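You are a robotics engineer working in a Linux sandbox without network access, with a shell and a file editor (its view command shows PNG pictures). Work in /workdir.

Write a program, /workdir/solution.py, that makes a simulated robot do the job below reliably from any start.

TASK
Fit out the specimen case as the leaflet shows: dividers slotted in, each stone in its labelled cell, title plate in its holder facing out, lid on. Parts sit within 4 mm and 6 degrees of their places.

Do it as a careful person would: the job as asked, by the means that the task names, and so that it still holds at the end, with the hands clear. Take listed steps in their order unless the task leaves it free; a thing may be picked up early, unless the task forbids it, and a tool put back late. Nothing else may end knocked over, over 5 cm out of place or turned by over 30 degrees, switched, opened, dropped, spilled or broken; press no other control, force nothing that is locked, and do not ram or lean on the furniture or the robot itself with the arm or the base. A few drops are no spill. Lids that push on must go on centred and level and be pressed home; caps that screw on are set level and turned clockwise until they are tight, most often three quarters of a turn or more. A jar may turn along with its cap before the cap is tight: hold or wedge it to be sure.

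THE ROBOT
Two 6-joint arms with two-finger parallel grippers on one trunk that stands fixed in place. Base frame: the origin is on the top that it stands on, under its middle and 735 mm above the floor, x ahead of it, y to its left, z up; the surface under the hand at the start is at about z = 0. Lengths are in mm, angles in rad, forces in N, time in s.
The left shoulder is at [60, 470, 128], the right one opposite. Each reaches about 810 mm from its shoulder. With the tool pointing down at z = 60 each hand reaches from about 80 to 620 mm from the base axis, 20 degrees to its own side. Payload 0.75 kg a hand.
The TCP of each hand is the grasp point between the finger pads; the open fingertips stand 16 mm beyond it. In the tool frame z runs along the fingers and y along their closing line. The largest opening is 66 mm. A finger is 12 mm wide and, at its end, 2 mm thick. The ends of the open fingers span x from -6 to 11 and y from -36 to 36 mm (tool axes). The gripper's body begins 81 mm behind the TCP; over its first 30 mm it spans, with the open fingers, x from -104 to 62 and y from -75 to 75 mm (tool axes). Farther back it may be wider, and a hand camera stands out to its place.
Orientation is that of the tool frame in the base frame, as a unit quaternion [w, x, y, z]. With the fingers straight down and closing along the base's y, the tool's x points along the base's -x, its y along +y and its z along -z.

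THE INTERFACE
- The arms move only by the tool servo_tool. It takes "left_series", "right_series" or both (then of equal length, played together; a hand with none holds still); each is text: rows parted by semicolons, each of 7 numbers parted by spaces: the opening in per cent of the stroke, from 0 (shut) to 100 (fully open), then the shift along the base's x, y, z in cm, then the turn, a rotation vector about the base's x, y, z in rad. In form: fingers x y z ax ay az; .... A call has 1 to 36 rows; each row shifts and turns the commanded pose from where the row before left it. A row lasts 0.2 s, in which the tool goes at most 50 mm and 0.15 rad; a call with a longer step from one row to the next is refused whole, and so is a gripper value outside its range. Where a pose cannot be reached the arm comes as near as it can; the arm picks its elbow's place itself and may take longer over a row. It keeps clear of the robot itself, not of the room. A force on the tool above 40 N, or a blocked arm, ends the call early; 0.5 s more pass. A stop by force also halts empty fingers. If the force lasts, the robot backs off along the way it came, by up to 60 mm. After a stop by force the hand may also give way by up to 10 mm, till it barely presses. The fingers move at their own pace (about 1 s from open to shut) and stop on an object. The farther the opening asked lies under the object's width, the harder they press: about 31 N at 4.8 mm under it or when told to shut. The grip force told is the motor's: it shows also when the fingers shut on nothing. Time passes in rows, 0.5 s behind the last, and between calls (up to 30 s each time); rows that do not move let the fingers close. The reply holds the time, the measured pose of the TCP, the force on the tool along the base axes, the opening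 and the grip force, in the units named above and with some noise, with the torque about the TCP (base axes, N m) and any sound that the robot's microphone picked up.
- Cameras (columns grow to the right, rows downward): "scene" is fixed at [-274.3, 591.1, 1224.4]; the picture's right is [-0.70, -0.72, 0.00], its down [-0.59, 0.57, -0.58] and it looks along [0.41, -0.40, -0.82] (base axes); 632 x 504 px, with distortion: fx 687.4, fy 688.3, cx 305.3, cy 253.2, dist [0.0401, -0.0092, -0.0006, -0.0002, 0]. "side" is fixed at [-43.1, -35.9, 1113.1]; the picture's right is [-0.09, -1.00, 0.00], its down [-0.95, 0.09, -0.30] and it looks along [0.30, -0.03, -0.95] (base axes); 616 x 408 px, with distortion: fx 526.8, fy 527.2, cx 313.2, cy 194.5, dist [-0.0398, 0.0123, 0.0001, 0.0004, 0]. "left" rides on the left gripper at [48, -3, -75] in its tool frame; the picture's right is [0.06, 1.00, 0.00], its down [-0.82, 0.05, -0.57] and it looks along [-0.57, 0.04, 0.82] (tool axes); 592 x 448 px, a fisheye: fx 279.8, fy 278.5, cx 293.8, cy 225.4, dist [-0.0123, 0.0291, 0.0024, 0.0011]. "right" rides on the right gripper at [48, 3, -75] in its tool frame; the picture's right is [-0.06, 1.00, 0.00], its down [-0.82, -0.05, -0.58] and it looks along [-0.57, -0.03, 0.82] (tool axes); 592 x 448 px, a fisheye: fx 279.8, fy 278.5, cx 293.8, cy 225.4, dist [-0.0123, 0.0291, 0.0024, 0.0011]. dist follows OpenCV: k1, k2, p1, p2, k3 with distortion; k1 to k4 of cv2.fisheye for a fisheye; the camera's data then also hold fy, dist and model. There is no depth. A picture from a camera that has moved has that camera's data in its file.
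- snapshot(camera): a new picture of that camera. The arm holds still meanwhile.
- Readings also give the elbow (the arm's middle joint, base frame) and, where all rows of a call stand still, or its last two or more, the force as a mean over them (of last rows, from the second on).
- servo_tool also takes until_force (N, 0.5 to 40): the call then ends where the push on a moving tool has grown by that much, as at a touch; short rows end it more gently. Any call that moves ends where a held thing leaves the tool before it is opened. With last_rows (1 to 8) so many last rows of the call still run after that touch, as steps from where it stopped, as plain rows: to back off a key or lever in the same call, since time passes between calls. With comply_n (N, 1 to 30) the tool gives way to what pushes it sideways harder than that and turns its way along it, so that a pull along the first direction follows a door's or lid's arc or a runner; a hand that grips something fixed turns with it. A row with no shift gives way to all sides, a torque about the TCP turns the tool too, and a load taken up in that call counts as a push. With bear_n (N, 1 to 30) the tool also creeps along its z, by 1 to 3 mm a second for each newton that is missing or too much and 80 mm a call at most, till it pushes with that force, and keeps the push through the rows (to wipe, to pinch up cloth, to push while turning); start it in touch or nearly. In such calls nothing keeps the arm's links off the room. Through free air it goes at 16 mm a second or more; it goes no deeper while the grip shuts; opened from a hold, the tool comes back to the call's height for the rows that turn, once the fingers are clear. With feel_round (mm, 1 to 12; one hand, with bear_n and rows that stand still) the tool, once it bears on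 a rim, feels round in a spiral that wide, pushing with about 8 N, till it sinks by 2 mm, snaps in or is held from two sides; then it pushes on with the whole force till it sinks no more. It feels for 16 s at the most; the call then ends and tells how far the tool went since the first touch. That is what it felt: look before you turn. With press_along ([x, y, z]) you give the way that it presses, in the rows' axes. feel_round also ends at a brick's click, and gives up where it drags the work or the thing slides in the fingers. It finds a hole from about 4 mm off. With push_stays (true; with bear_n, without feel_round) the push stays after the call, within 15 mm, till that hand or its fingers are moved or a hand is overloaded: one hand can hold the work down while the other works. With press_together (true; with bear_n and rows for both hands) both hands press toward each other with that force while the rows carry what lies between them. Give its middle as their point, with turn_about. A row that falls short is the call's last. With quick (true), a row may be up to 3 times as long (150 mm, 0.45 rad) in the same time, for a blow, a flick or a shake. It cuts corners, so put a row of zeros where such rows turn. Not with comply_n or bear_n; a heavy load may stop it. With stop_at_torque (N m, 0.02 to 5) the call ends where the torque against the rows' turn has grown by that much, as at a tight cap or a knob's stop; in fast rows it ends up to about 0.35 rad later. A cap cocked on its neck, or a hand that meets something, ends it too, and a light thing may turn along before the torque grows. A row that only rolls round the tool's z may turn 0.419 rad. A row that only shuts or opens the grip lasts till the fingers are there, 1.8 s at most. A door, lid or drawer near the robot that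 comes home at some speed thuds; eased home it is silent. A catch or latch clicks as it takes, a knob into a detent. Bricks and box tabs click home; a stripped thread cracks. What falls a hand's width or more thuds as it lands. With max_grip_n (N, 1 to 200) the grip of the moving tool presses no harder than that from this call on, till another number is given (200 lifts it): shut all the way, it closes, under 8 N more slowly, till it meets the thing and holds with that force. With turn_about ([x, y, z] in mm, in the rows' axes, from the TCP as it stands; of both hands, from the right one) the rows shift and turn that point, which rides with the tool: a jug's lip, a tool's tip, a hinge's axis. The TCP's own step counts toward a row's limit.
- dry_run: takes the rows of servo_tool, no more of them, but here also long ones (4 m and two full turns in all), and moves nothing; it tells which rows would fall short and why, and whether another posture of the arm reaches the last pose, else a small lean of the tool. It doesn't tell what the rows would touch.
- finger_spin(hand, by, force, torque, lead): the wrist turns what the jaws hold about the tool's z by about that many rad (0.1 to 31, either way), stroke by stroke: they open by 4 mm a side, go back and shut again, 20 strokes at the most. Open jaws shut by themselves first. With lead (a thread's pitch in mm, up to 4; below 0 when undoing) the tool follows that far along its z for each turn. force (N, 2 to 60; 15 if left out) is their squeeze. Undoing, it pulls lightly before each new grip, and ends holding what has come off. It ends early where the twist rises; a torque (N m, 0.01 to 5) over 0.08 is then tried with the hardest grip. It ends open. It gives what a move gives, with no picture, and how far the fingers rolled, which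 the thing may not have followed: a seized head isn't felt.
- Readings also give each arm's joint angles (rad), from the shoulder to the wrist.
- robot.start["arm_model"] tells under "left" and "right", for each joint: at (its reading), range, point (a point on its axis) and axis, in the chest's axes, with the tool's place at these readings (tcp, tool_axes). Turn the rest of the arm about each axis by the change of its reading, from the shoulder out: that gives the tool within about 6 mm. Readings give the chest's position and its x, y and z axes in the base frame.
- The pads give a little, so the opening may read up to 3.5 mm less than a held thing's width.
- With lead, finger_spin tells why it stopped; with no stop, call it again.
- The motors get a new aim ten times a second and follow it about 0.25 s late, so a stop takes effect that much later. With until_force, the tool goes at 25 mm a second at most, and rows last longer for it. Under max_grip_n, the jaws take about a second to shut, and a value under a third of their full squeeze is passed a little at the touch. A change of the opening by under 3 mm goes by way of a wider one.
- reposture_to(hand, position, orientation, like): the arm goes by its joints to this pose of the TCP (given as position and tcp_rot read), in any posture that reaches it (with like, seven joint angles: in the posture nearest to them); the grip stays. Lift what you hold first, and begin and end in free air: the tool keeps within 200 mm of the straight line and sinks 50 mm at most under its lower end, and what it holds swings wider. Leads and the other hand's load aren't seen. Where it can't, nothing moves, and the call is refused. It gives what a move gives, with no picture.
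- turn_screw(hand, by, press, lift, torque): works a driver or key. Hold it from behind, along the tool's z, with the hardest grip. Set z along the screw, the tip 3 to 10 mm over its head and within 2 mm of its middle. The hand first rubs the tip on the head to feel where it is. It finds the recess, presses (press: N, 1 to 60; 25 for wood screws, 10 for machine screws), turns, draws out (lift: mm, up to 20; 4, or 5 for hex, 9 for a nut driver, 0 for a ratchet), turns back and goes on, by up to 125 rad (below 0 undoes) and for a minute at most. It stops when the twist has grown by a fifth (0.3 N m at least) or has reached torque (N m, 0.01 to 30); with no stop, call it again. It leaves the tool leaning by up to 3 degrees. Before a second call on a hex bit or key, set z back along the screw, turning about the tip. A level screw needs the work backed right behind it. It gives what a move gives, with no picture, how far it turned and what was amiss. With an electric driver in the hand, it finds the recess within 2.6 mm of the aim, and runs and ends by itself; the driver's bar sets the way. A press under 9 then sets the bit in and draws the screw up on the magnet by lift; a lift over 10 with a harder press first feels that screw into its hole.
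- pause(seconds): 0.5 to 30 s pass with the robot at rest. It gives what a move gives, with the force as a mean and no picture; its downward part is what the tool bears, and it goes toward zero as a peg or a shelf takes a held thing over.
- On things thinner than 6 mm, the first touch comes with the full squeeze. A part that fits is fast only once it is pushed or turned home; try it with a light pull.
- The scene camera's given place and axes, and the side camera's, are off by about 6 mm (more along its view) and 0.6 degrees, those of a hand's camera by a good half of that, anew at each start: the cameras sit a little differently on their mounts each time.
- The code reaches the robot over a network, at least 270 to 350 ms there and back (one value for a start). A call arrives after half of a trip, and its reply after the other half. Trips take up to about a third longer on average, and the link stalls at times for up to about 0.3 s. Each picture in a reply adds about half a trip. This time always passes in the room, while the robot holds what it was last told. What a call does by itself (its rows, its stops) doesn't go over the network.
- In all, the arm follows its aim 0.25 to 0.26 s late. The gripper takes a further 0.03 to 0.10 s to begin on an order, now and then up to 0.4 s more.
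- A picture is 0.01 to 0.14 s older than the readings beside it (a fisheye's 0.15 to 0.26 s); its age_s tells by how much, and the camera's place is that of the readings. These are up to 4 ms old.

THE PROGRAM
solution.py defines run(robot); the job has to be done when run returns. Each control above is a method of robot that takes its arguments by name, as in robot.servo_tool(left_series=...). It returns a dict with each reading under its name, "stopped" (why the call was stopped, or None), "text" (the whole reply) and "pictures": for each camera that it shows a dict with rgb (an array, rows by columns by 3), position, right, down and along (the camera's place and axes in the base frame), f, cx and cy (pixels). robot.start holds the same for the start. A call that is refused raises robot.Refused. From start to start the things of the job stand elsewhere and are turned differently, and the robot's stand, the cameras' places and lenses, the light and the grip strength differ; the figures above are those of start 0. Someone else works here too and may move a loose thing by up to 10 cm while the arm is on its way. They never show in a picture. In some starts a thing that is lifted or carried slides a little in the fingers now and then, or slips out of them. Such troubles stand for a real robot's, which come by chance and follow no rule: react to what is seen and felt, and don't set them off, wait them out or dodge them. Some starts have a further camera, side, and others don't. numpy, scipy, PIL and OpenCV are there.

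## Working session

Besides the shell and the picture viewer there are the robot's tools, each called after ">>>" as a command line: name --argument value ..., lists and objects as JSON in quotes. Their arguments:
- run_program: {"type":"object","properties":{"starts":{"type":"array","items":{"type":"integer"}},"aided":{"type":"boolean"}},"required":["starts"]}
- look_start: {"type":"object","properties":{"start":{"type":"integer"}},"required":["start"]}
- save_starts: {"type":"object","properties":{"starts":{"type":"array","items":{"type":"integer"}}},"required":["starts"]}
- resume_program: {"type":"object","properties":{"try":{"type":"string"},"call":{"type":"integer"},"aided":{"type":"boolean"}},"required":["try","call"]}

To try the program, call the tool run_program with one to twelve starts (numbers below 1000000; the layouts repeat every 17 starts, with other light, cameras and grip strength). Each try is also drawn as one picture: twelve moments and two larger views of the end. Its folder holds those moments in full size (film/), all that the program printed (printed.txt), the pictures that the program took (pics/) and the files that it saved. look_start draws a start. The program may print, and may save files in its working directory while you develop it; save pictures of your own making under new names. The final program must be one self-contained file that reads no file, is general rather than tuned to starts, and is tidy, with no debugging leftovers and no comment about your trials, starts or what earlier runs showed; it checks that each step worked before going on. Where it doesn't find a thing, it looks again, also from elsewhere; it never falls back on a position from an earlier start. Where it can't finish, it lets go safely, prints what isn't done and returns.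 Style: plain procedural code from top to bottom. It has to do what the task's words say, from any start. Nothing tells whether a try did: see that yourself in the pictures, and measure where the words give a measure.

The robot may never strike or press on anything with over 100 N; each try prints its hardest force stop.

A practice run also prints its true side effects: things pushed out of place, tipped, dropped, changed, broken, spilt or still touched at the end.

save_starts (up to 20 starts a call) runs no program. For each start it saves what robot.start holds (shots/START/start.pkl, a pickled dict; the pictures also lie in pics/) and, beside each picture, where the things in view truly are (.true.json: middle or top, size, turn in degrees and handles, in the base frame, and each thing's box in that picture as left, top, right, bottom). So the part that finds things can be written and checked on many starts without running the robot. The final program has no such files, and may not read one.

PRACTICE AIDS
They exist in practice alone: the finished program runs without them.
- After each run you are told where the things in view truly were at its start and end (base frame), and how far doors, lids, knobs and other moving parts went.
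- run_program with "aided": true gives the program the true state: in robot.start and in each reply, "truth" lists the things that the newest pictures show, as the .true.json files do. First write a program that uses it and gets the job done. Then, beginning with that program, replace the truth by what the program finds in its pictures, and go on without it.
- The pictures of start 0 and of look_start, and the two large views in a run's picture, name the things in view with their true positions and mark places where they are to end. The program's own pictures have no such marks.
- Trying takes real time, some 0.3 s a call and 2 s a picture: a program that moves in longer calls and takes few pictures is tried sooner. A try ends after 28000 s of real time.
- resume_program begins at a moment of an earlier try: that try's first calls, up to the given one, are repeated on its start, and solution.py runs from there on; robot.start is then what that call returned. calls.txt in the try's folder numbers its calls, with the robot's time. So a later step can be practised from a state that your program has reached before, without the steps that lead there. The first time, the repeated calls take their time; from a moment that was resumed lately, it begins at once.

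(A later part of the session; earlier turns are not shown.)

```bash
cd /workdir; ls runs/027_start221 runs/027_start221/pics | head -30; tail -130 runs/027_start221/calls.txt | cut -c1-220
```

```text
runs/027_start221:
calls.txt
film
film.png
pics
printed.txt
solution.py

runs/027_start221/pics:
000_left.json
000_left.png
000_right.json
000_right.png
000_scene.json
000_scene.png
000_side.json
000_side.png
004_left.json
004_left.png
006_left.json
006_left.png
009_left.json
009_left.png
011_left.json
011_left.png
014_left.json
014_left.png
016_left.json
016_left.png
019_left.json
123 362.7 s servo_tool
124 364.5 s servo_tool
125 366.3 s servo_tool
126 368.0 s servo_tool
127 373.4 s servo_tool
128 373.8 s snapshot
129 380.8 s servo_tool
130 381.2 s snapshot
131 383.3 s servo_tool
132 386.2 s servo_tool
133 386.6 s snapshot
134 392.6 s servo_tool
135 393.0 s snapshot
136 396.2 s servo_tool
137 398.3 s servo_tool
138 401.4 s servo_tool
139 406.2 s servo_tool
140 411.4 s servo_tool
141 411.9 s snapshot
142 417.8 s servo_tool
143 418.2 s snapshot
144 420.9 s servo_tool
145 422.6 s servo_tool
146 424.3 s servo_tool
147 426.0 s servo_tool
148 431.5 s servo_tool
149 431.8 s snapshot
150 437.6 s servo_tool
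151 438.0 s snapshot
152 440.4 s servo_tool
153 443.1 s servo_tool
154 443.6 s snapshot
155 449.1 s servo_tool
156 449.5 s snapshot
157 452.4 s servo_tool
158 454.5 s servo_tool
159 457.6 s servo_tool
160 462.8 s servo_tool
161 463.2 s snapshot
162 465.9 s servo_tool
163 466.4 s snapshot
164 469.2 s servo_tool
165 474.6 s servo_tool
166 475.1 s snapshot
167 480.9 s servo_tool
168 481.3 s snapshot
169 483.8 s servo_tool
170 486.6 s servo_tool
171 486.9 s snapshot
172 492.5 s servo_tool
173 492.9 s snapshot
174 495.7 s servo_tool
175 497.8 s servo_tool
176 501.1 s servo_tool
177 506.3 s servo_tool
178 506.7 s snapshot
179 509.4 s servo_tool
180 509.8 s snapshot
181 512.5 s servo_tool
182 514.2 s servo_tool
183 515.9 s servo_tool
184 521.4 s servo_tool
185 521.9 s snapshot
186 527.7 s servo_tool
187 528.0 s snapshot
188 530.6 s servo_tool
189 533.2 s servo_tool
190 533.6 s snapshot
191 536.1 s servo_tool
192 539.8 s servo_tool
193 540.1 s snapshot
194 543.9 s servo_tool
195 547.1 s servo_tool
196 549.1 s servo_tool
197 552.3 s servo_tool
198 558.4 s servo_tool
199 563.5 s servo_tool
200 566.6 s servo_tool
201 569.3 s servo_tool
202 572.4 s servo_tool
203 577.5 s servo_tool
204 581.9 s servo_tool
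205 582.2 s snapshot
206 585.9 s servo_tool
207 587.6 s servo_tool
208 589.7 s servo_tool
209 592.8 s servo_tool
210 597.5 s servo_tool
211 597.9 s snapshot
212 600.8 s servo_tool
213 602.5 s servo_tool
214 604.2 s servo_tool
215 605.9 s servo_tool
216 608.6 s servo_tool
217 610.3 s servo_tool
218 612.2 s servo_tool
219 614.8 s servo_tool
220 618.0 s servo_tool
221 618.4 s snapshot
222 624.2 s servo_tool
223 624.6 s snapshot
224 628.0 s servo_tool
225 630.1 s servo_tool
226 633.2 s servo_tool
227 637.5 s servo_tool
228 644.7 s servo_tool
229 645.1 s snapshot
230 647.6 s servo_tool
231 650.3 s servo_tool
232 652.6 s servo_tool
233 654.9 s servo_tool
234 657.1 s servo_tool
235 659.0 s servo_tool
236 661.7 s servo_tool
237 668.5 s servo_tool
238 668.9 s snapshot
239 671.8 s servo_tool
240 672.2 s snapshot
241 675.5 s servo_tool
242 675.9 s snapshot
243 678.9 s servo_tool
244 679.2 s snapshot
245 682.2 s servo_tool
246 682.6 s snapshot
247 693.7 s servo_tool
248 694.8 s servo_tool
249 699.6 s servo_tool
250 700.0 s snapshot
251 707.3 s servo_tool
252 707.7 s snapshot
```

View /workdir/runs/027_start221/film.png

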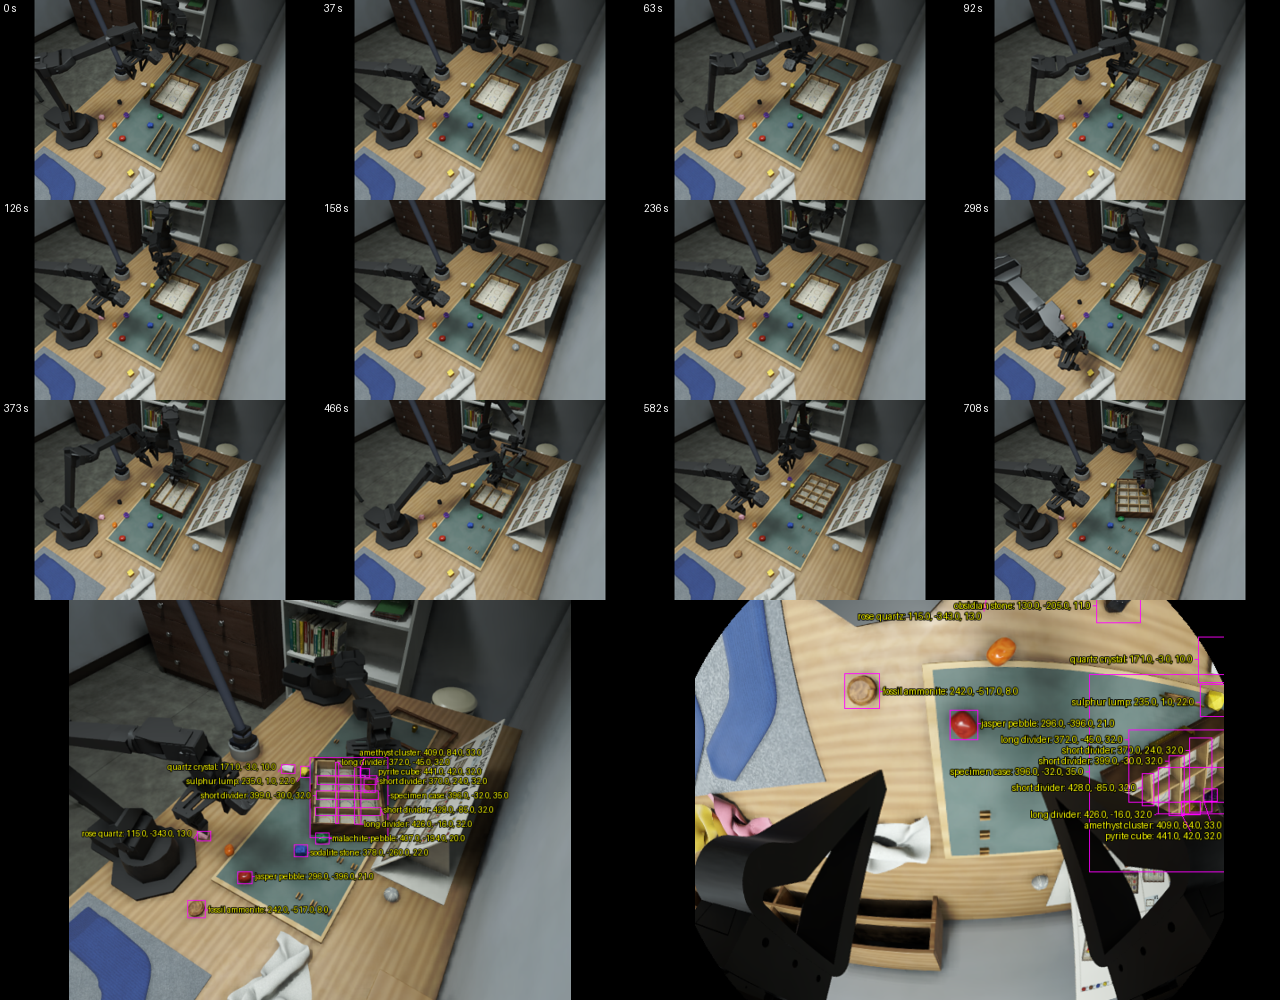

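```bash
cd /workdir; wc -l parts/*.py; cat parts/9*.py
```

```text
    96 parts/10_geometry.py
   199 parts/20_arms.py
   192 parts/30_room.py
   163 parts/40_pictures.py
   114 parts/45_shapes.py
   111 parts/50_fit.py
   172 parts/60_calibrate.py
    97 parts/70_search.py
   251 parts/75_stones.py
   248 parts/80_locate.py
   249 parts/85_plan.py
   456 parts/90_steps.py
    38 parts/95_run.py
  2386 total
# --------------------------------------------------------------------------
# Taking hold, passing on and letting go
# --------------------------------------------------------------------------

BLANK_INK = 0.09    # the most print that the back of the title plate seems to bear


def go(hand, goal, step=14, within=None):
    """Slide the TCP to a pose; with within, correct it until it is that near."""
    if slide(hand, goal, step):
        raise Trouble(f'the {hand} hand met something on its way')
    if within:
        settle(hand, goal, within)


def carry(hand, pose, step=14, within=None):
    """Slide the thing in a hand to a pose."""
    go(hand, pose @ inverse(arms[hand]['in_hand']), step, within)


def guide(hand, poses):
    """Lead the thing in a hand through some poses, one a row."""
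    if follow(hand, joints_for(hand, np.array(poses) @ inverse(arms[hand]['in_hand']))):
        raise Trouble(f'the {hand} hand met something on its way')


def hover(hand, tool):
    travel(hand, joints_for(hand, hover_pose(hand, tool)))


def take_hold(hand, name):
    """Close the fingers on a thing, which they draw to their middle."""
    arm = arms[hand]
    in_hand = inverse(tool_pose(hand)) @ things[name]['pose']
    width, opening = grip_widths(name, inverse(in_hand)), arm['opening']
    set_opening(hand, 0)
    print('   grip', hand, name, round(width, 1), arm['width'])
    if not (1 if name in STRIPS else width / 2) < arm['width'] < 1.35 * width + 4:
        doubted.add(name)
        set_opening(hand, opening)
        raise Trouble(f'the fingers did not close on the {name}')
    if name in STRIPS:
        along, across = in_hand[:3, 0] * (1, 0, 1), in_hand[:3, 1]
        if arm['width'] < 8:
            across = across * (0, 1, 0)
        axes = np.array([along, np.cross(np.cross(along, across), along), np.cross(along, across)])
        in_hand[:3, :3] = axes.T / length(axes)
    in_hand[1, 3] = 0
    arm.update(held=name, in_hand=in_hand, grip=arm['width'])


def let_go(hand, gap_width):
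    arms[hand]['held'] = None
    set_opening(hand, arms[hand]['grip'] + gap_width)


def side_view(hand, name, pose):
    """Let a hand photograph a strip at this pose: the title, or the face that suits the hand."""
    half = half_size(name)
    points = apply(pose, half * grid(np.linspace(-1, 1, 7), [0], (0, 1)))
    eyes = pose[:3, 3] + (np.outer((-1, 1), pose[:3, 1]) + (0, 0, 1)) * (90 + half[0] / 2)
    side = 0 if name == 'title plate' else length(eyes - SHOULDER[hand][:3, 3]).argmin()
    return look(hand, points, eyes[side], [name])


def title_ink():
    """Look at the title plate's -y side, and tell how much print it bears."""
    plate = things['title plate']
    shot = side_view(nearest_hand(plate['pose'][:3, 3]), 'title plate', plate['pose'])
    confirm('title plate', shot)
    face = plate['pose'] @ shift(y=-1.5) @ turn('x', np.pi / 2)
    image = np.log(plan_view(shot, face, (58, 18), 0.5)[0].sum(axis=2) + 20)
    image = cv2.GaussianBlur(image, (0, 0), 1)
    ink = cv2.morphologyEx(image, cv2.MORPH_BLACKHAT, np.ones((17, 17)))
    print('   title', np.median(ink[11:26].max(axis=0)).round(2))
    return np.median(ink[11:26].max(axis=0))


def face_plate():
    """Learn which side of the title plate bears the title, and turn its frame's -y that way."""
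    plate = things['title plate']
    flip = HALF_TURN if plate['pose'][2, 2] > 0.9 else turn('x', np.pi)
    if plate['pose'][:3, 1] @ (plate['pose'][:3, 3] - (0, 0, 1000)) < 0:
        plate['pose'] = plate['pose'] @ flip
    ink = title_ink()
    if ink < 0.15:
        plate['pose'], needed = plate['pose'] @ flip, BLANK_INK
        if plate['pose'][2, 1] < 0.7:
            with contextlib.suppress(Trouble):
                needed = title_ink()
        if ink > needed:
            plate['pose'] = plate['pose'] @ flip


def pick_up(name):
    """Pick a thing up after a close look. Tells the hand, and whether it is to pass it on."""
    if name == 'title plate':
        face_plate()
    hand, hold, opening, passing = choose_grasp(name, HANDS)
    for _ in range(3):
        arms[hand]['opening'] = opening
        before = things[name]['pose']
        try:
            hover(hand, before @ hold)
            confirm(name, photograph(hand))
        except Trouble:
            failed_grasps.append(before @ hold)
            raise
        if length(gap(before, things[name]['pose'])[:3]) < 10:
            break
    if name in STONES:
        _, hold, arms[hand]['opening'], passing = choose_grasp(name, [hand])
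    goal = things[name]['pose'] @ hold
    if length(gap(tool_pose(hand), goal)[3:]) > 0.1:
        hover(hand, goal)
    if name in STRIPS and grip_widths(name, hold) > 20:
        goal = shift(z=-1.5) @ goal
    # A grasp counts as failed until it has lifted the thing.
    failed_grasps.append(goal)
    go(hand, goal, within=1.6)
    print('   at grasp', (gap(goal, tool_pose(hand)) * [1, 1, 1, 57, 57, 57]).round(1))
    if length(gap(goal, tool_pose(hand))[:3]) > 6:
        raise Trouble(f'the {hand} hand does not get down to the {name}')
    take_hold(hand, name)
    rise(hand)
    failed_grasps.pop()
    return hand, passing


def hand_over(giver):
    """Pass a strip to the other hand in the air. Tells whether there was a way to do so."""
    name, taker = arms[giver]['held'], OTHER[giver]
    hold = inverse(arms[giver]['in_hand'])[None]
    way = (meeting(name, giver, hold, np.zeros(1))
           or meeting(name, giver, hold, np.zeros(1), direct=False))
    if way is None:
        return False
    _, given, taken, pose = way
    travel(giver, joints_for(giver, pose @ given))
    arms[taker]['opening'] = 24
    travel(taker, joints_for(taker, things[name]['pose'] @ taken @ shift(z=-50)))
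    sight_held(giver, [photograph(taker)])
    go(taker, things[name]['pose'] @ taken, within=1.0)
    arms[giver]['held'] = None
    try:
        take_hold(taker, name)
    except Trouble:
        arms[giver]['held'] = name
        doubted.discard(name)
        go(taker, tool_pose(taker) @ shift(z=-50))
        raise
    let_go(giver, 20)
    go(giver, tool_pose(giver) @ shift(z=-50))
    return True


def drop_of(name):
    """The shift that brings a thing down on to the table, the mat or the rim of the case."""
    points = carried_points(name, things[name]['pose'])
    below = support_height(points) + RIM_HEIGHT * covered(points, ['case'], 0)
    return shift(z=(below - points[:, 2]).max())


def set_aside(hand):
    """Leave a thing on the table, if possible where the other hand can fetch it."""
    name = arms[hand]['held']
    pose = free_spot(hand, name)
    hover(hand, pose @ inverse(arms[hand]['in_hand']))
    carry(hand, pose)
    let_go(hand, 16)
    things[name]['pose'] = drop_of(name) @ things[name]['pose']
    set_down.add(name)
    rise(hand)


# --------------------------------------------------------------------------
# Putting things into the case
# --------------------------------------------------------------------------

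IN_CELL = 24.0      # a stone that is this near to the middle of its cell lies within its walls


def in_case(pose, up=0.0):
    return things['case']['pose'] @ shift(z=up) @ pose


def offset_from(pose, name):
    """How far a thing is from a pose given in the case's frame, along the case's axes."""
    return gap(pose, inverse(things['case']['pose']) @ things[name]['pose'])


def aligned(shot):
    """The picture, with its camera moved so that the case shows exactly where it is known to be."""
    open_view(shot)
    pose, quality = fit(CASE, things['case']['pose'], [shot], (2, 2, 1.5, 0.3, 0.3, 0.5), ['case'])
    print('   aligned', round(quality, 2), (gap(things['case']['pose'], pose) * [1, 1, 1, 57, 57, 57]).round(1))
    if quality < 0.33:
        doubted.add('case')
        raise Trouble('the case is not where it was')
    return shot | {'correction': things['case']['pose'] @ inverse(pose)}


def sight_held(hand, shots, spread=(4, 1.5, 3, 1, 2, 0.7), slides=(0,)):
    """Learn from pictures how a thing sits in the hand."""
    name = arms[hand]['held']
    pose, quality = refit(name, things[name]['pose'], shots, spread, slides)
    print('   held by', hand, 'seen by', [shot['hand'] for shot in shots], round(quality, 2), (gap(np.eye(4), inverse(things[name]['pose']) @ pose) * [1, 1, 1, 57, 57, 57]).round(1))
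    if quality < 0.4:
        raise Trouble(f'the {name} is not seen well in the hand')
    things[name]['pose'], arms[hand]['in_hand'] = pose, inverse(tool_pose(hand)) @ pose


def jiggle(hand, pose, swing):
    """Lower the thing in a hand to a pose, in small circles so that it finds its way in."""
    way = gap(pose, things[arms[hand]['held']]['pose'])[:3]
    left = np.linspace(1, 0, 3 + 6 * max(2, round(length(way) / 8)))[1:]
    angles = np.arange(len(left)) * np.pi / 3
    sway = np.c_[np.sin(angles), -np.cos(angles)] @ pose[:3, :2].T * swing
    sway[-2:] = 0
    guide(hand, [shift(*offset) @ pose for offset in np.outer(left, way) + sway])


def end_heights(name, pose):
    """How far the two ends of a strip are above those of a pose in the case."""
    ends = np.outer((-1, 1), half_size(name) * (1, 0, 0))
    now = inverse(things['case']['pose']) @ things[name]['pose']
    return apply(now, ends)[:, 2] - apply(pose, ends)[:, 2]


def insert_divider(hand, name, release, shot):
    """Lower a divider into its slots in stages, while the other hand's camera watches its ends."""
    observer = OTHER[hand]
    side = aligned(side_view(observer, name, in_case(release, 35)))
    sight_held(hand, [shot, side], (4, 0.6, 3, 0.3, 3, 0.5), slides=range(-60, 61, 30))
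    carry(hand, in_case(release, RIM_HEIGHT + 2), within=1.0)
    print('   at 44', (offset_from(release, name) * [1, 1, 1, 57, 57, 57]).round(1))
    for up, limit, swing in ((20, 30, 1.8), (-2, 12, 1.1), (-5, 3.5, 1.1)):
        jiggle(hand, in_case(release, up), swing)
        print('   at', up, (offset_from(release, name) * [1, 1, 1, 57, 57, 57]).round(1))
        sight_held(hand, [aligned(photograph(observer))], (2, 0, 3, 0, 2.5, 0))
        print('   ends', end_heights(name, release).round(1))
        if end_heights(name, release).max() > limit:
            raise Trouble(f'the {name} does not go into its slots')
        if end_heights(name, release).max() < 3:
            break
    let_go(hand, 14)
    rise(hand)
    return photograph(observer)


def leave_stone(hand, name):
    """Let go of a stone in its cell, rise, and photograph it."""
    arm = arms[hand]
    let_go(hand, 8)
    # Fingers that press against the walls of the cell would lift the case.
    for _ in range(4):
        if arm['width'] < arm['opening'] - 1.5:
            print('   wedged', arm['width'], arm['opening'])
            set_opening(hand, arm['width'] - 1)
            go(hand, shift(z=4) @ tool_pose(hand))
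            let_go(hand, 8)
    rise(hand)
    return seat_view(name, hand)


def insert_stone(hand, name, release, shot):
    """Lower a stone into its cell and let it go."""
    carry(hand, in_case(release, 28), within=1.6)
    carry(hand, in_case(release), step=8, within=2.0)
    print('   at', (offset_from(release, name) * [1, 1, 1, 57, 57, 57]).round(1), release[2, 3] - seat(name)[2, 3])
    return leave_stone(hand, name)


# The way of the title plate's left lower corner into the holder: down along the case's wall,
# sideways against the holder's post, and level. Each row: x, y, z, and the plate's tip.
PLATE_WAY = np.array([(-4, -2.5, 14, 0.12), (0.8, -2.5, 10, 0.12), (0.8, -2.5, 2.5, 0.12),
                      (0.8, 2.3, 2.5, 0.12), (0.8, 2.3, 2.5, 0), (0.8, 0.8, -2, 0)])


def plate_poses(release, rows):
    corner = PLATE_FOOT + (0, 35, 0)
    return [in_case(shift(*corner + row[:3]) @ turn('x', -row[3]) @ shift(*-corner) @ release)
            for row in rows]


def insert_plate(hand, name, release, shot):
    """Lead the title plate into its holder corner first, and let go if it is seen to be down."""
    observer = OTHER[hand]
    side = aligned(side_view(observer, name, in_case(release, 10)))
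    sight_held(hand, [shot, side], (2, 0.4, 2, 0.5, 3, 0.5))
    carry(hand, plate_poses(release, [PLATE_WAY[0] + (-4, 0, 22, 0)])[0])
    carry(hand, plate_poses(release, PLATE_WAY)[0], within=1.0)
    confirm('case', photograph(hand))
    legs = [np.linspace(start, end, 6)[1:] for start, end in zip(PLATE_WAY, PLATE_WAY[1:])]
    guide(hand, plate_poses(release, np.vstack(legs)))
    print('   at end', (offset_from(release, name) * [1, 1, 1, 57, 57, 57]).round(1))
    shots = [aligned(photograph(hand)), aligned(photograph(observer))]
    sight_held(hand, shots, (1.5, 0.7, 2, 1.5, 6, 0.7))
    print('   ends', end_heights(name, release).round(1), (offset_from(release, name) * [1, 1, 1, 57, 57, 57]).round(1))
    if end_heights(name, release).max() > 3.5:
        go(hand, shift(z=12) @ tool_pose(hand), step=4)
        raise Trouble(f'the {name} does not go into its holder')
    let_go(hand, 5)
    go(hand, shift(z=20) @ tool_pose(hand) @ shift(z=-10))
    rise(hand)
    return seat_view(name)


def insert_lid(hand, name, release, shot):
    """Lower the lid, in wider and wider circles, until it has sunk in between the walls."""
    sight_held(hand, [shot], (1.5, 1.5, 1.5, 1.5, 1.5, 1.5))
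    carry(hand, in_case(release, 11), within=0.9)
    print('   at 11', (offset_from(release, name) * [1, 1, 1, 57, 57, 57]).round(1))
    for swing in (1.5, 3, 4, 5):
        jiggle(hand, in_case(release, -3), swing)
        print('   at -3', (offset_from(release, name) * [1, 1, 1, 57, 57, 57]).round(1))
        if offset_from(release, name)[2] < 2:
            let_go(hand, 20)
            go(hand, shift(z=50) @ tool_pose(hand))
            return seat_view(name)
    raise Trouble('the lid does not go in between the walls')


def seat_view(name, hand=None):
    """Photograph a thing's place in the case."""
    pose, half = in_case(seat(name)), half_size(name)
    hand = hand or nearest_hand(pose[:3, 3])
    if name in STRIPS:
        return side_view(hand, name, pose)
    eye = pose[:3, 3] + (-30, 0, 150 + half.max() / 2)
    return look(hand, apply(pose, half * CORNERS), eye, [name])


def nearest_seat(name):
    """A thing's place in the case, with the thing turned the way round that it is."""
    return min(seat(name), seat(name) @ HALF_TURN,
               key=lambda place: length(offset_from(place, name)[3:]))


def sight_seat(name, shot):
    """Learn from a picture how a thing lies that ought to be in its place."""
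    shot = aligned(shot)
    doubted.add(name)
    if name not in STONES:
        spread = 1.5, 1.5, 3, 1.5, 250 / half_size(name)[0], 0.7
        pose, quality = refit(name, in_case(nearest_seat(name)), [shot], spread)
        print('   seat quality', round(quality, 2))
        if quality > 0.45:
            note(name, pose)
    elif outline := outline_in_case(name, shot):
        sight_stone(name, outline, shot)


def centre_stone(name):
    """Slide a stone that lies in its cell, but off the middle, to that middle if there is room."""
    while is_known(name) and nudged.count(name) < 3:
        lie = inverse(things['case']['pose']) @ things[name]['pose']
        way = (in_case(seat(name)) - in_case(lie))[:2, 3]
        print('   off middle', (lie - seat(name))[:2, 3].round(1))
        if not (3 < length(way) < IN_CELL and (nudge := choose_nudge(name, way))):
            return
        nudged.append(name)
        hand, hold, opening = nudge
        arms[hand]['opening'] = opening
        hover(hand, in_case(lie) @ hold)
        confirm('case', photograph(hand))
        things[name]['pose'] = in_case(lie)
        go(hand, in_case(lie, 20) @ hold, within=1.0)
        go(hand, in_case(lie) @ hold, step=8)
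        print('   at nudge', (gap(in_case(lie) @ hold, tool_pose(hand)) * [1, 1, 1, 57, 57, 57]).round(1))
        take_hold(hand, name)
        carry(hand, shift(*way, 1) @ in_case(lie), within=1.0)
        sight_seat(name, leave_stone(hand, name))


def take_seat(name):
    """Count a thing as done if it has been seen in its place. Tells whether it has."""
    if name in STONES:
        centre_stone(name)
    place, corners = nearest_seat(name), half_size(name) * CORNERS
    off = length(offset_from(place, name)[:3])
    askew = length(apply(things[name]['pose'], corners) - apply(in_case(place), corners)).max()
    print('   seat', is_known(name), round(off, 1), round(askew, 1), (offset_from(place, name) * [1, 1, 1, 57, 57, 57]).round(1))
    if is_known(name) and (off < IN_CELL if name in STONES else off < 3.5 and askew < 5.5):
        things[name].update(seat=place, pose=in_case(place))
        if off > 4:
            print(f'{name}: it is left in its cell, {off:.1f} mm from the middle')
    return 'seat' in things[name]


def deliver(hand, name):
    """Bring the thing in a hand to its place. Tells whether that hand could reach it."""
    hold = inverse(arms[hand]['in_hand'])
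    costs = release_costs(hand, name, hold[None])[0]
    if not np.isfinite(costs).any():
        return False
    release = releases(name)[0][costs.argmin()]
    hover(hand, in_case(release) @ hold)
    shot = photograph(hand)
    confirm('case', shot)
    insert = (insert_stone if name in STONES else insert_divider if name in DIVIDERS
              else insert_lid if name == 'lid' else insert_plate)
    sight_seat(name, insert(hand, name, release, shot))
    if not take_seat(name):
        raise Trouble(f'the {name} is not seen in its place')
    return True


def advance(name):
    """Do the next thing that it takes to get a thing into its place."""
    if not is_known('case'):
        find_again('case')
    hand, passing = next((hand for hand in HANDS if arms[hand]['held'] == name), None), False
    if hand is None:
        if name in things and length(offset_from(seat(name), name)[:3]) < 25:
            sight_seat(name, seat_view(name))
        if not is_known(name):
            find_again(name)
        if take_seat(name):
            return
        hand, passing = pick_up(name)
    if (passing or not deliver(hand, name)) and not (name in STRIPS and hand_over(hand)):
        set_aside(hand)


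def put_down(hand):
    """Get rid of a thing that cannot be brought to its place: on a free spot, or where it is."""
    with contextlib.suppress(Trouble):
        rise(hand)
        set_aside(hand)
    if name := arms[hand]['held']:
        with contextlib.suppress(Trouble):
            go(hand, drop_of(name) @ tool_pose(hand), step=6)
        with contextlib.suppress(Trouble):
            let_go(hand, 16)
        doubted.add(name)


def put_in_place(name):
    """Try to get a thing into its place, and end with empty hands. Tells whether it is there."""
    for _ in range(10):
        if 'seat' in things.get(name, {}):
            break
        try:
            for hand in HANDS:
                rise(hand)
            advance(name)
        except Trouble as trouble:
            print(f'{name}: {trouble}')
            if isinstance(trouble, Lost):
                break
    for hand in set(HANDS) - set(free_hands()):
        put_down(hand)
    return 'seat' in things.get(name, {})


# --------------------------------------------------------------------------
# The job
# --------------------------------------------------------------------------

STEPS = (DIVIDERS, STONES, ['title plate'], ['lid'])
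MOST_FAILURES = 4


def begin(robot):
    session['robot'] = robot
    for hand in HANDS:
        arms[hand] = {'errors': np.zeros(18), 'held': None, 'opening': FULL_OPENING}
    take_readings(robot.start)
    for arm in arms.values():
        arm['aimed'] = arm['joints']


def run(robot):
    begin(robot)
    undone, failures = [name for step in STEPS for name in step], 0
    try:
        explore()
        for step in STEPS:
            # What has failed gets a second turn, once the others are out of the way.
            for name in [*step, *step]:
                if name not in undone or failures > MOST_FAILURES:
                    continue
                if put_in_place(name):
                    undone.remove(name)
                else:
                    failures += 1
    except Trouble as trouble:
        print(f'The job cannot be begun: {trouble}')
    for hand in (*HANDS, *HANDS):
        with contextlib.suppress(Trouble):
            rise(hand)
            rest(hand)
    print('Not in place: ' + ', '.join(undone) if undone else 'The case is fitted out and closed.')
```

```bash
cd /workdir; cat dev/w7.py; cd dev; python w7.py 027 221 205 252; ls ../runs/027_start221/pics | tail -32; cat ../parts/20_arms.py ../parts/30_room.py
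```

```text
"""hand pictures of a try between two numbers"""
import glob,sys,os,cv2,numpy as np,u,json
d=glob.glob('/workdir/runs/%03d_start%s'%(int(sys.argv[1]),sys.argv[2]))[0]
n=lambda f:int(os.path.basename(f).split('_')[0])
fs=sorted((f for f in glob.glob(d+'/pics/*.png') if int(sys.argv[3])<=n(f)<=int(sys.argv[4])),key=n)
ims=[]
for f in fs:
    im=cv2.imread(f)[...,::-1];im=np.uint8(255*(im/255.)**.8)
    if os.path.exists(f[:-3]+'json'): j=json.load(open(f[:-3]+'json'));print(os.path.basename(f),j.get('position'),j.get('along'))
    ims.append(cv2.putText(im,os.path.basename(f),(5,20),0,.6,(255,0,255),2))
u.save('a',u.grid(ims,3))
205_left.png [403.3, 205.9, 191.8] [-0.0013, -0.9896, -0.1442]
208_left.png [403.4, 205.8, 191.9] [-0.0016, -0.9896, -0.144]
211_right.png [523.9, -257.1, 163.2] [-0.0445, -0.5751, -0.8169]
216_right.png [356.6, -61.4, 174.8] [0.5621, -0.0362, -0.8262]
218_left.png [401.9, 143.6, 188.9] [-0.001, -0.9882, -0.1532]
224_left.png [402.6, 143.4, 190.6] [-0.0006, -0.9886, -0.1509]
226_left.png [402.7, 143.3, 191.0] [-0.0003, -0.9887, -0.1503]
229_left.png [402.8, 143.4, 191.3] [0.0004, -0.9887, -0.1498]
232_right.png [151.2, -236.6, 126.8] [0.8622, -0.3895, -0.3243]
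246_left.png [126.9, 59.6, 154.3] [0.746, 0.031, -0.6652]
252_left.png [423.1, 47.2, 164.3] [0.5121, 0.557, -0.6539]
224_left.json
224_left.png
226_left.json
226_left.png
229_left.json
229_left.png
232_right.json
232_right.png
246_left.json
246_left.png
252_left.json
252_left.png
263_left.json
263_left.png
265_right.json
265_right.png
271_right.json
271_right.png
281_right.json
281_right.png
283_right.json
283_right.png
285_right.json
285_right.png
287_right.json
287_right.png
290_right.json
290_right.png
294_left.json
294_left.png
296_left.json
296_left.png
# --------------------------------------------------------------------------
# The arms
# --------------------------------------------------------------------------

HANDS = ('left', 'right')
OTHER = {'left': 'right', 'right': 'left'}
SIDE = {'left': 1, 'right': -1}
SHOULDER = {hand: shift(60, 470 * SIDE[hand], 128) for hand in HANDS}
UPPER_ARM, UPPER_LEAN = np.hypot(60, 300), np.arctan2(60, 300)
FOREARM, WRIST_TO_TCP, FULL_OPENING = 300.0, 199.7, 66.0
JOINT_LOW = np.array([-2.9, -1.6, 0.48, -1.9, 0.35, -2.92])
JOINT_HIGH = np.array([2.9, 1.15, 2.9, 1.9, 2.08, 2.92])
POINTING_DOWN = np.diag([-1.0, 1, -1, 1])
CAMERA_MOUNT = {'left': to_pose([48, -3, -74.8, -0.4905, -0.4614, 1.4593]),
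                'right': to_pose([48, 3, -74.0, -0.4694, -0.4977, 1.5742])}
# Usual size of an arm's errors: six joint zeros, its stand, its camera's mount.
ERROR_SIZE = np.repeat([0.02, 0.05, 3, 0.005, 4, 0.005], 3)

arms = {}       # for each hand: joints, opening, errors, held thing
things = {}     # for each thing that has been found: pose, shape
doubted = set()  # the things that are no longer where they were seen
rests = []      # pose and boxes of the blocks between which the strips stand at first
set_down = set()  # the things that have been left on the table on the way to their places
failed_grasps = []  # the poses of the TCP at which a grasp has failed
nudged = []     # the name of a stone for each time that it was shifted in its cell
session = {}    # the robot


def free_hands():
    return [hand for hand in HANDS if not arms[hand]['held']]


def nearest_hand(point):
    return min(free_hands(), key=lambda hand: length(SHOULDER[hand][:3, 3] - point))


def links(hand, joints):
    """Poses of the elbow and of the TCP for these joint angles."""
    q = np.moveaxis(np.asarray(joints), -1, 0)
    elbow = (SHOULDER[hand] @ turn('z', q[0]) @ turn('y', q[1]) @ shift(60, 0, 300)
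             @ turn('y', q[2] - np.pi / 2))
    tool = (elbow @ shift(FOREARM) @ turn('x', q[3]) @ turn('y', q[4]) @ turn('x', q[5])
            @ turn('y', np.pi / 2) @ shift(z=WRIST_TO_TCP))
    return elbow, tool


def solve_joints(hand, tool):
    """Joint angles for a pose of the TCP; the arm is stretched out where it is too far."""
    wrist = tool[..., :3, 3] - tool[..., :3, 2] * WRIST_TO_TCP - SHOULDER[hand][:3, 3]
    x, y, z = np.moveaxis(wrist, -1, 0)
    cosine = (length(wrist) ** 2 - UPPER_ARM ** 2 - FOREARM ** 2) / (2 * UPPER_ARM * FOREARM)
    bend = np.arccos(np.clip(cosine, -1, 1))
    swing = np.arctan2(y, x)
    lean = (np.arctan2(np.hypot(x, y), z) - UPPER_LEAN
            - np.arctan2(FOREARM * np.sin(bend), UPPER_ARM + FOREARM * np.cos(bend)))
    elbow = bend + UPPER_LEAN
    left = turn('y', np.pi / 2 - lean - elbow) @ turn('z', -swing) @ tool @ turn('y', -np.pi / 2)
    return np.stack([swing, lean, elbow, np.arctan2(left[..., 1, 0], -left[..., 2, 0]),
                     np.arccos(np.clip(left[..., 0, 0], -1, 1)),
                     np.arctan2(left[..., 0, 1], left[..., 0, 2])], axis=-1)


def tool_pose(hand, joints=None, errors=None):
    """Where the TCP truly is when the joints read like this (as now, if not given)."""
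    joints = arms[hand]['joints'] if joints is None else joints
    errors = arms[hand]['errors'] if errors is None else errors
    return to_pose(errors[6:12]) @ links(hand, joints + errors[:6])[1]


def joints_for(hand, tool):
    """The joint readings at which the TCP truly has this pose."""
    errors = arms[hand]['errors']
    return solve_joints(hand, inverse(to_pose(errors[6:12])) @ tool) - errors[:6]


def joint_margin(joints):
    return np.minimum(joints - JOINT_LOW, JOINT_HIGH - joints).min(axis=-1)


def motor_aim(hand, joints, push):
    """The pose to command so that the soft joints come to these angles.

    Each joint sags under the arm's weight and trails by its friction; push (-1 to 1)
    is the share of that friction which the motor is to take up, and which way.
    """
    elbow, tool = links(hand, joints + np.r_[np.zeros((1, 6)), np.eye(6) * 1e-4])
    energy = (0.52 * elbow[:, 2, 3] + 0.6 * (elbow @ [150, 0, 0, 1])[:, 2]
              + 0.9 * (tool @ [-15, 0, -105, 1])[:, 2])
    torque = (energy[0] - energy[1:]) * 98.1
    sag = torque * [0, 2.85, 2.4, 12, 12, 0]
    friction = np.array([4.8, 3.5 + 1.15 * abs(torque[1]), 8, 2.6, 1.5, 5.8])
    return links(hand, joints + (friction * push - sag) / 1000)[1]


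def take_readings(reply):
    """Enter the joints and openings of a reply; a held thing goes along with its hand."""
    for hand in HANDS:
        w, x, y, z = reply[hand + '_tcp_rot']
        tool = to_pose(np.r_[reply[hand + '_position'],
                             Rotation.from_quat([x, y, z, w]).as_rotvec()])
        arms[hand].update(joints=solve_joints(hand, tool), width=reply[hand + '_gripper_width'])
        if arms[hand]['held']:
            things[arms[hand]['held']]['pose'] = tool_pose(hand) @ arms[hand]['in_hand']


def check_grips():
    """Notice a thing that has slipped out: the fingers have then closed further."""
    for arm in arms.values():
        if arm['held'] and arm['width'] < 0.4 * arm['grip']:
            name, arm['held'] = arm['held'], None
            doubted.add(name)
            raise Trouble(f'the {name} has slipped out of the fingers')


def servo(hand, steps):
    """Send rows of shifts and turns (mm, rad). Tells why the arm was stopped, if it was."""
    percent = np.clip(100 * arms[hand]['opening'] / FULL_OPENING, 0, 100)
    rows = []
    for step in steps:
        parts = 1 + int(max(length(step[:3]) / 49, length(step[3:]) / 0.148))
        values = percent, *step[:3] / 10 / parts, *step[3:] / parts
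        rows += [' '.join(f'{value:.5f}' for value in values)] * parts
    for first in range(0, len(rows), 36):
        series = {hand + '_series': '; '.join(rows[first:first + 36])}
        try:
            reply = session['robot'].servo_tool(**series)
        except session['robot'].Refused as refusal:
            raise Trouble(f'a move of the {hand} arm was refused') from refusal
        take_readings(reply)
        if reply['stopped'] or len(steps) > 4:
            arms[hand]['aimed'] = arms[hand]['joints']
        check_grips()
        if reply['stopped']:
            return reply['stopped']
    return None


def follow(hand, path, boost=1.0):
    """Run through a list of joint angles, one a row, and ease off the motors at its end."""
    arm = arms[hand]
    aims = [motor_aim(hand, arm['aimed'], 0)]
    for before, joints in zip([arm['joints'], *path], path):
        aims.append(motor_aim(hand, joints, boost * np.clip((joints - before) / 0.002, -1, 1)))
    aims += [aims[-1], aims[-1], motor_aim(hand, path[-1], 0)]
    stopped = servo(hand, [gap(a, b) for a, b in zip(aims, aims[1:])])
    # A small miss is partly chance, so only half of it is put down to the aim.
    miss = gap(tool_pose(hand), tool_pose(hand, path[-1]))
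    by_chance = not stopped and length(miss[:3]) < 3.5
    arm['aimed'] = (arm['joints'] + path[-1]) / 2 if by_chance else arm['joints']
    return stopped


def paced(hand, path, step):
    """Rows along a dense path of joint angles, with a gentle start and end."""
    tools = links(hand, path)[1]
    strides = np.maximum(length(np.diff(tools[:, :3, 3], axis=0)) / step,
                         length(np.diff(tools[:, :3, :3], axis=0).reshape(-1, 9)) / 0.16)
    progress = np.r_[0, np.cumsum(strides + 1e-9)]
    speeds = np.minimum(1, 0.45 * np.arange(1, np.ceil(progress[-1] / 2) + 2))
    marks = np.cumsum(np.r_[speeds, speeds[::-1]])
    marks *= progress[-1] / marks[-1]
    return np.stack([np.interp(marks, progress, angles) for angles in path.T], axis=1)


def straight_path(hand, start, end):
    """A dense path of joint angles along which the TCP goes straight from pose to pose."""
    way = gap(start, end)
    tools = []
    for share in np.linspace(0, 1, 3 + int(length(way[:3]) / 8 + length(way[3:]) / 0.05)):
        tools.append(to_pose(way * share) @ shift(*-start[:3, 3]) @ start)
        tools[-1][:3, 3] += start[:3, 3]
    return joints_for(hand, np.array(tools))


def slide(hand, goal, step=20):
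    """Move the TCP in a straight line. Tells why the arm was stopped, if it was."""
    path = straight_path(hand, tool_pose(hand), goal)
    if joint_margin(path).min() < -0.1:
        raise Trouble(f'the {hand} arm cannot reach that far')
    return follow(hand, paced(hand, path, step))


def settle(hand, goal, within=0.7, lever=60):
    """Correct what the joints' friction has left, until the TCP is that near its goal."""
    for _ in range(3):
        miss = gap(tool_pose(hand), goal)
        if max(length(miss[:3]), length(miss[3:]) * lever) < within:
            return
        if length(miss[:3]) > 8 or length(miss[3:]) > 0.05:
            slide(hand, goal)
        else:
            follow(hand, [joints_for(hand, goal)], boost=0.7)


def set_opening(hand, opening):
    arms[hand]['opening'] = min(opening, FULL_OPENING)
    servo(hand, np.zeros((4, 6)))


# --------------------------------------------------------------------------
# Keeping clear of things
# --------------------------------------------------------------------------

MAT_TOP = 9.0
LOOSE_TOP, HOVER = 50.0, 74.0    # no way leads lower than the one; hands wait at the other
BODY_BALLS = np.array(
    [(0, y, -104, 30) for y in (-50, 0, 50)] + [(50, 0, -88, 18), (0, 0, -150, 46)]
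    + [(x, y, -120, 34) for x in (-35, -75) for y in (-20, 20)] + [(0, 0, -205, 58)], float)
# The mast between the arms, with its collar and its foot.
FIXTURES = np.array([(0, 0, top / 2, radius * np.cos(angle), radius * np.sin(angle), top / 2)
                     for radius, top in ((30, 1100), (36, 120), (52, 58))
                     for angle in np.radians(range(15, 90, 15))])
STANDS = {hand: [(68, 470 * SIDE[hand], 11, x, y, 11) for x, y in ((100, 42), (72, 72), (42, 100))]
          for hand in HANDS}
# The robot keeps a hand out of upright drums (x, y, radius, top) round its arm's base and the mast.
DRUMS = {hand: np.array([(60, 470 * SIDE[hand], 108, 84), (0, 0, 52, 88), (0, 0, 33, 1100)])
         for hand in HANDS}


def finger_points(opening, side):
    """Corners of one finger's outline at several heights, in the tool frame."""
    return np.array([(x, side * (opening / 2 + y), 16 - up)
                     for up in (0, 6, 12, 18, 24, 30, 36, 44, 52, 61, 74)
                     for x in (-1.5 - 0.42 * up, 4, 9 + 0.2 * up if up < 60 else 31)
                     for y in (0.11 * up, 0.5 + 0.47 * up)])


def hand_balls(opening, load=None):
    """Balls (x, y, z, radius in the tool frame) that cover the hand and what it holds."""
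    points = [finger_points(opening, side) for side in (-1, 1)]
    points = np.vstack(points + ([] if load is None else [load]))
    carriages = [(0, side * (opening / 2 + 14), -68, 28) for side in (-1, 1)]
    return np.vstack([np.c_[points, np.zeros(len(points))], carriages, BODY_BALLS])


def carried_points(name, in_hand):
    """Points all over a thing's boxes, in the frame of the hand that holds it."""
    return apply(in_hand, np.vstack([
        grid(*[np.linspace(m - h, m + h, 2 + int(h / 12)) for m, h in zip(part[:3], part[3:])])
        for part in things[name]['shape']['boxes']]))


def arm_balls(hand, joints, balls):
    """Middles (pose, ball, xyz) and radii of the balls that cover an arm."""
    errors = arms[hand]['errors']
    elbow, tool = to_pose(errors[6:12]) @ np.array(links(hand, np.atleast_2d(joints) + errors[:6]))
    in_hand = balls[:, :3] @ tool[:, :3, :3].transpose(0, 2, 1) + tool[:, None, :3, 3]
    along = np.linspace(0, 1, 6)[:, None]
    joint = elbow[:, None, :3, 3]
    forearm = joint + along * FOREARM * elbow[:, None, :3, 0]
    upper = joint + 0.8 * along * (SHOULDER[hand][:3, 3] - joint)
    return np.concatenate([in_hand, forearm, upper], axis=1), np.r_[balls[:, 3], [50] * 12]


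def present_balls(hand):
    """The balls of a hand with its present opening and load."""
    arm = arms[hand]
    load = carried_points(arm['held'], arm['in_hand']) if arm['held'] else None
    return hand_balls(max(arm['width'], arm['opening']), load)


def distance_from(beyond):
    """The distance from a body, given how far points lie beyond its faces along each axis."""
    return np.sqrt((np.maximum(beyond, 0) ** 2).sum(axis=0)) + np.minimum(beyond.max(axis=0), 0)


def drum_gaps(hand, joints, balls):
    """For each of its drums and each row of joint angles, how near the hand comes to it."""
    tool = links(hand, np.atleast_2d(joints))[1]
    x, y, z = (tool[:, :3, :3] @ balls[:, :3].T + tool[:, :3, 3:]).transpose(1, 0, 2)
    beyond = [np.array([np.sqrt((x - drum_x) ** 2 + (y - drum_y) ** 2) - radius, z - top])
              for drum_x, drum_y, radius, top in DRUMS[hand]]
    return np.array([(distance_from(faces) - balls[:, 3]).min(axis=1) for faces in beyond])


def clearance(hand, joints, balls=None, ignore=(), floor=LOOSE_TOP, other_arm=True):
    """For each row of joint angles, how near the arm comes to anything (60 mm at most)."""
    balls = present_balls(hand) if balls is None else balls
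    middles, radii = arm_balls(hand, joints, balls)
    room = (middles[..., 2] - radii).min(axis=1) - floor
    room = np.minimum(room, drum_gaps(hand, joints, balls).min(axis=0))
    room = np.minimum(room, arm_gap(hand, middles, radii) if other_arm else 60).clip(max=60)
    points = np.float32(middles.reshape(-1, 3).T.copy())
    obstacles = [(np.eye(4), FIXTURES), (np.eye(4), STANDS[hand]), *rests]
    obstacles += [(thing['pose'], thing['shape']['boxes']) for name, thing in things.items()
                  if name not in (*ignore, *doubted, arms[hand]['held'])]
    for pose, boxes in obstacles:
        back, boxes = np.float32(inverse(pose)), np.float32(boxes).T.copy()
        local = back[:3, :3] @ points + back[:3, 3:]
        low, high = (boxes[:3] - boxes[3:]).min(axis=1), (boxes[:3] + boxes[3:]).max(axis=1)
        beyond = np.maximum(low[:, None] - local, local - high[:, None]).max(axis=0)
        near = np.flatnonzero(beyond.reshape(len(room), -1) - radii < room[:, None])
        local = local.take(near, axis=1)[:, None]
        away = distance_from(np.abs(local - boxes[:3, :, None]) - boxes[3:, :, None])
        np.minimum.at(room, near // len(radii), away.min(axis=0) - radii[near % len(radii)])
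    return room


def arm_gap(hand, middles, radii):
    """For each pose, the distance of an arm's balls from the other arm as that stands now."""
    other = OTHER[hand]
    theirs, sizes = arm_balls(other, arms[other]['joints'], hand_balls(arms[other]['width']))
    return ball_distance(middles, radii, theirs[0], sizes)


def ball_distance(middles, radii, others, other_radii):
    """For each pose, the least distance of its balls from a set of other balls."""
    keep, keep_other = thinned(radii), thinned(other_radii)
    apart = length(middles[:, keep, None] - others[keep_other])
    return (apart - np.maximum(radii[keep, None], 4) - np.maximum(other_radii[keep_other], 4)
            ).min(axis=(1, 2))


def thinned(radii):
    """Selects all true balls, and every fifth of those that are mere points."""
    return (radii > 0) | (np.arange(len(radii)) % 5 == 0)


def rest_joints(hand):
    return joints_for(hand, shift(260, 400 * SIDE[hand], 230) @ POINTING_DOWN)


def free_path(hand, goal):
    """A dense path of joint angles to the goal that keeps off everything known, or None."""
    start = arms[hand]['joints']

    def raised(joints, up, least=0.0):
        tool = tool_pose(hand, joints)
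        for back in np.linspace(least, 0.4, 9):
            inward = (SHOULDER[hand][:2, 3] - tool[:2, 3]) * back
            higher = joints_for(hand, shift(*inward, up) @ tool)
            if joint_margin(higher) > 0:
                return higher
        return joints

    routes = [[]]
    for via in ([], [rest_joints(hand)]):
        for up, back in ((13, 0), (22, 0), (40, 0), (10, 0.25), (90, 0), (60, 0.25), (150, 0),
                         (120, 0.25)):
            first, last = raised(start, up, back), raised(goal, up, back)
            routes += [[*via, last], [first, *via], [first, *via, last]]
    ends = clearance(hand, [start, goal]) - 2
    for route in routes if ends[1] > 2 else ():
        corners = [start, *route, goal]
        path = np.vstack([np.linspace(a, b, 2 + int(np.abs(b - a) @ [40, 40, 30, 15, 15, 10]))
                          for a, b in zip(corners, corners[1:])])
        places = links(hand, path)[1][:, :3, 3]
        wanted = np.minimum(ends[0] + length(places - places[0]) / 5,
                            ends[1] + length(places - places[-1]) / 5)
        if (clearance(hand, path) > np.minimum(wanted, 22)).all():
            return path
    return None


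def travel(hand, goal):
    """Take the arm through free air to these joint angles; the other arm makes room."""
    other = OTHER[hand]
    path = free_path(hand, goal)
    crowded = path is None or arm_gap(hand, *arm_balls(hand, goal, present_balls(hand)))[0] < 50
    if crowded and not arms[other]['held']:
        aside = free_path(other, rest_joints(other))
        if aside is not None:
            follow(other, paced(other, aside, 40))
            path = free_path(hand, goal)
    if path is None:
        raise Trouble(f'the {hand} arm has no free way')
    if follow(hand, paced(hand, path, 24 if arms[hand]['held'] else 40)):
        raise Trouble(f'the {hand} arm was stopped on its way')


def rest(hand):
    if np.abs(arms[hand]['joints'] - rest_joints(hand)).max() > 0.1:
        travel(hand, rest_joints(hand))


def hover_pose(hand, tool):
    """The tool pose above this one at which the hand and its load clear the case and the drums."""
    balls = present_balls(hand)
    tool = shift(z=max(HOVER - (apply(tool, balls[:, :3])[:, 2] - balls[:, 3]).min(), 0)) @ tool
    gaps = drum_gaps(hand, joints_for(hand, tool), balls)[:, 0]
    outward = tool[:2, 3] - DRUMS[hand][gaps.argmin(), :2]
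    return shift(*outward / length(outward) * max(35 - gaps.min(), 0)) @ tool


def rise(hand):
    """Lift a hand out from among the things on the table."""
    goal = hover_pose(hand, tool_pose(hand))
    if goal[2, 3] > tool_pose(hand)[2, 3] + 5 and slide(hand, goal, step=14):
        raise Trouble(f'the {hand} hand was stopped on its way up')
```

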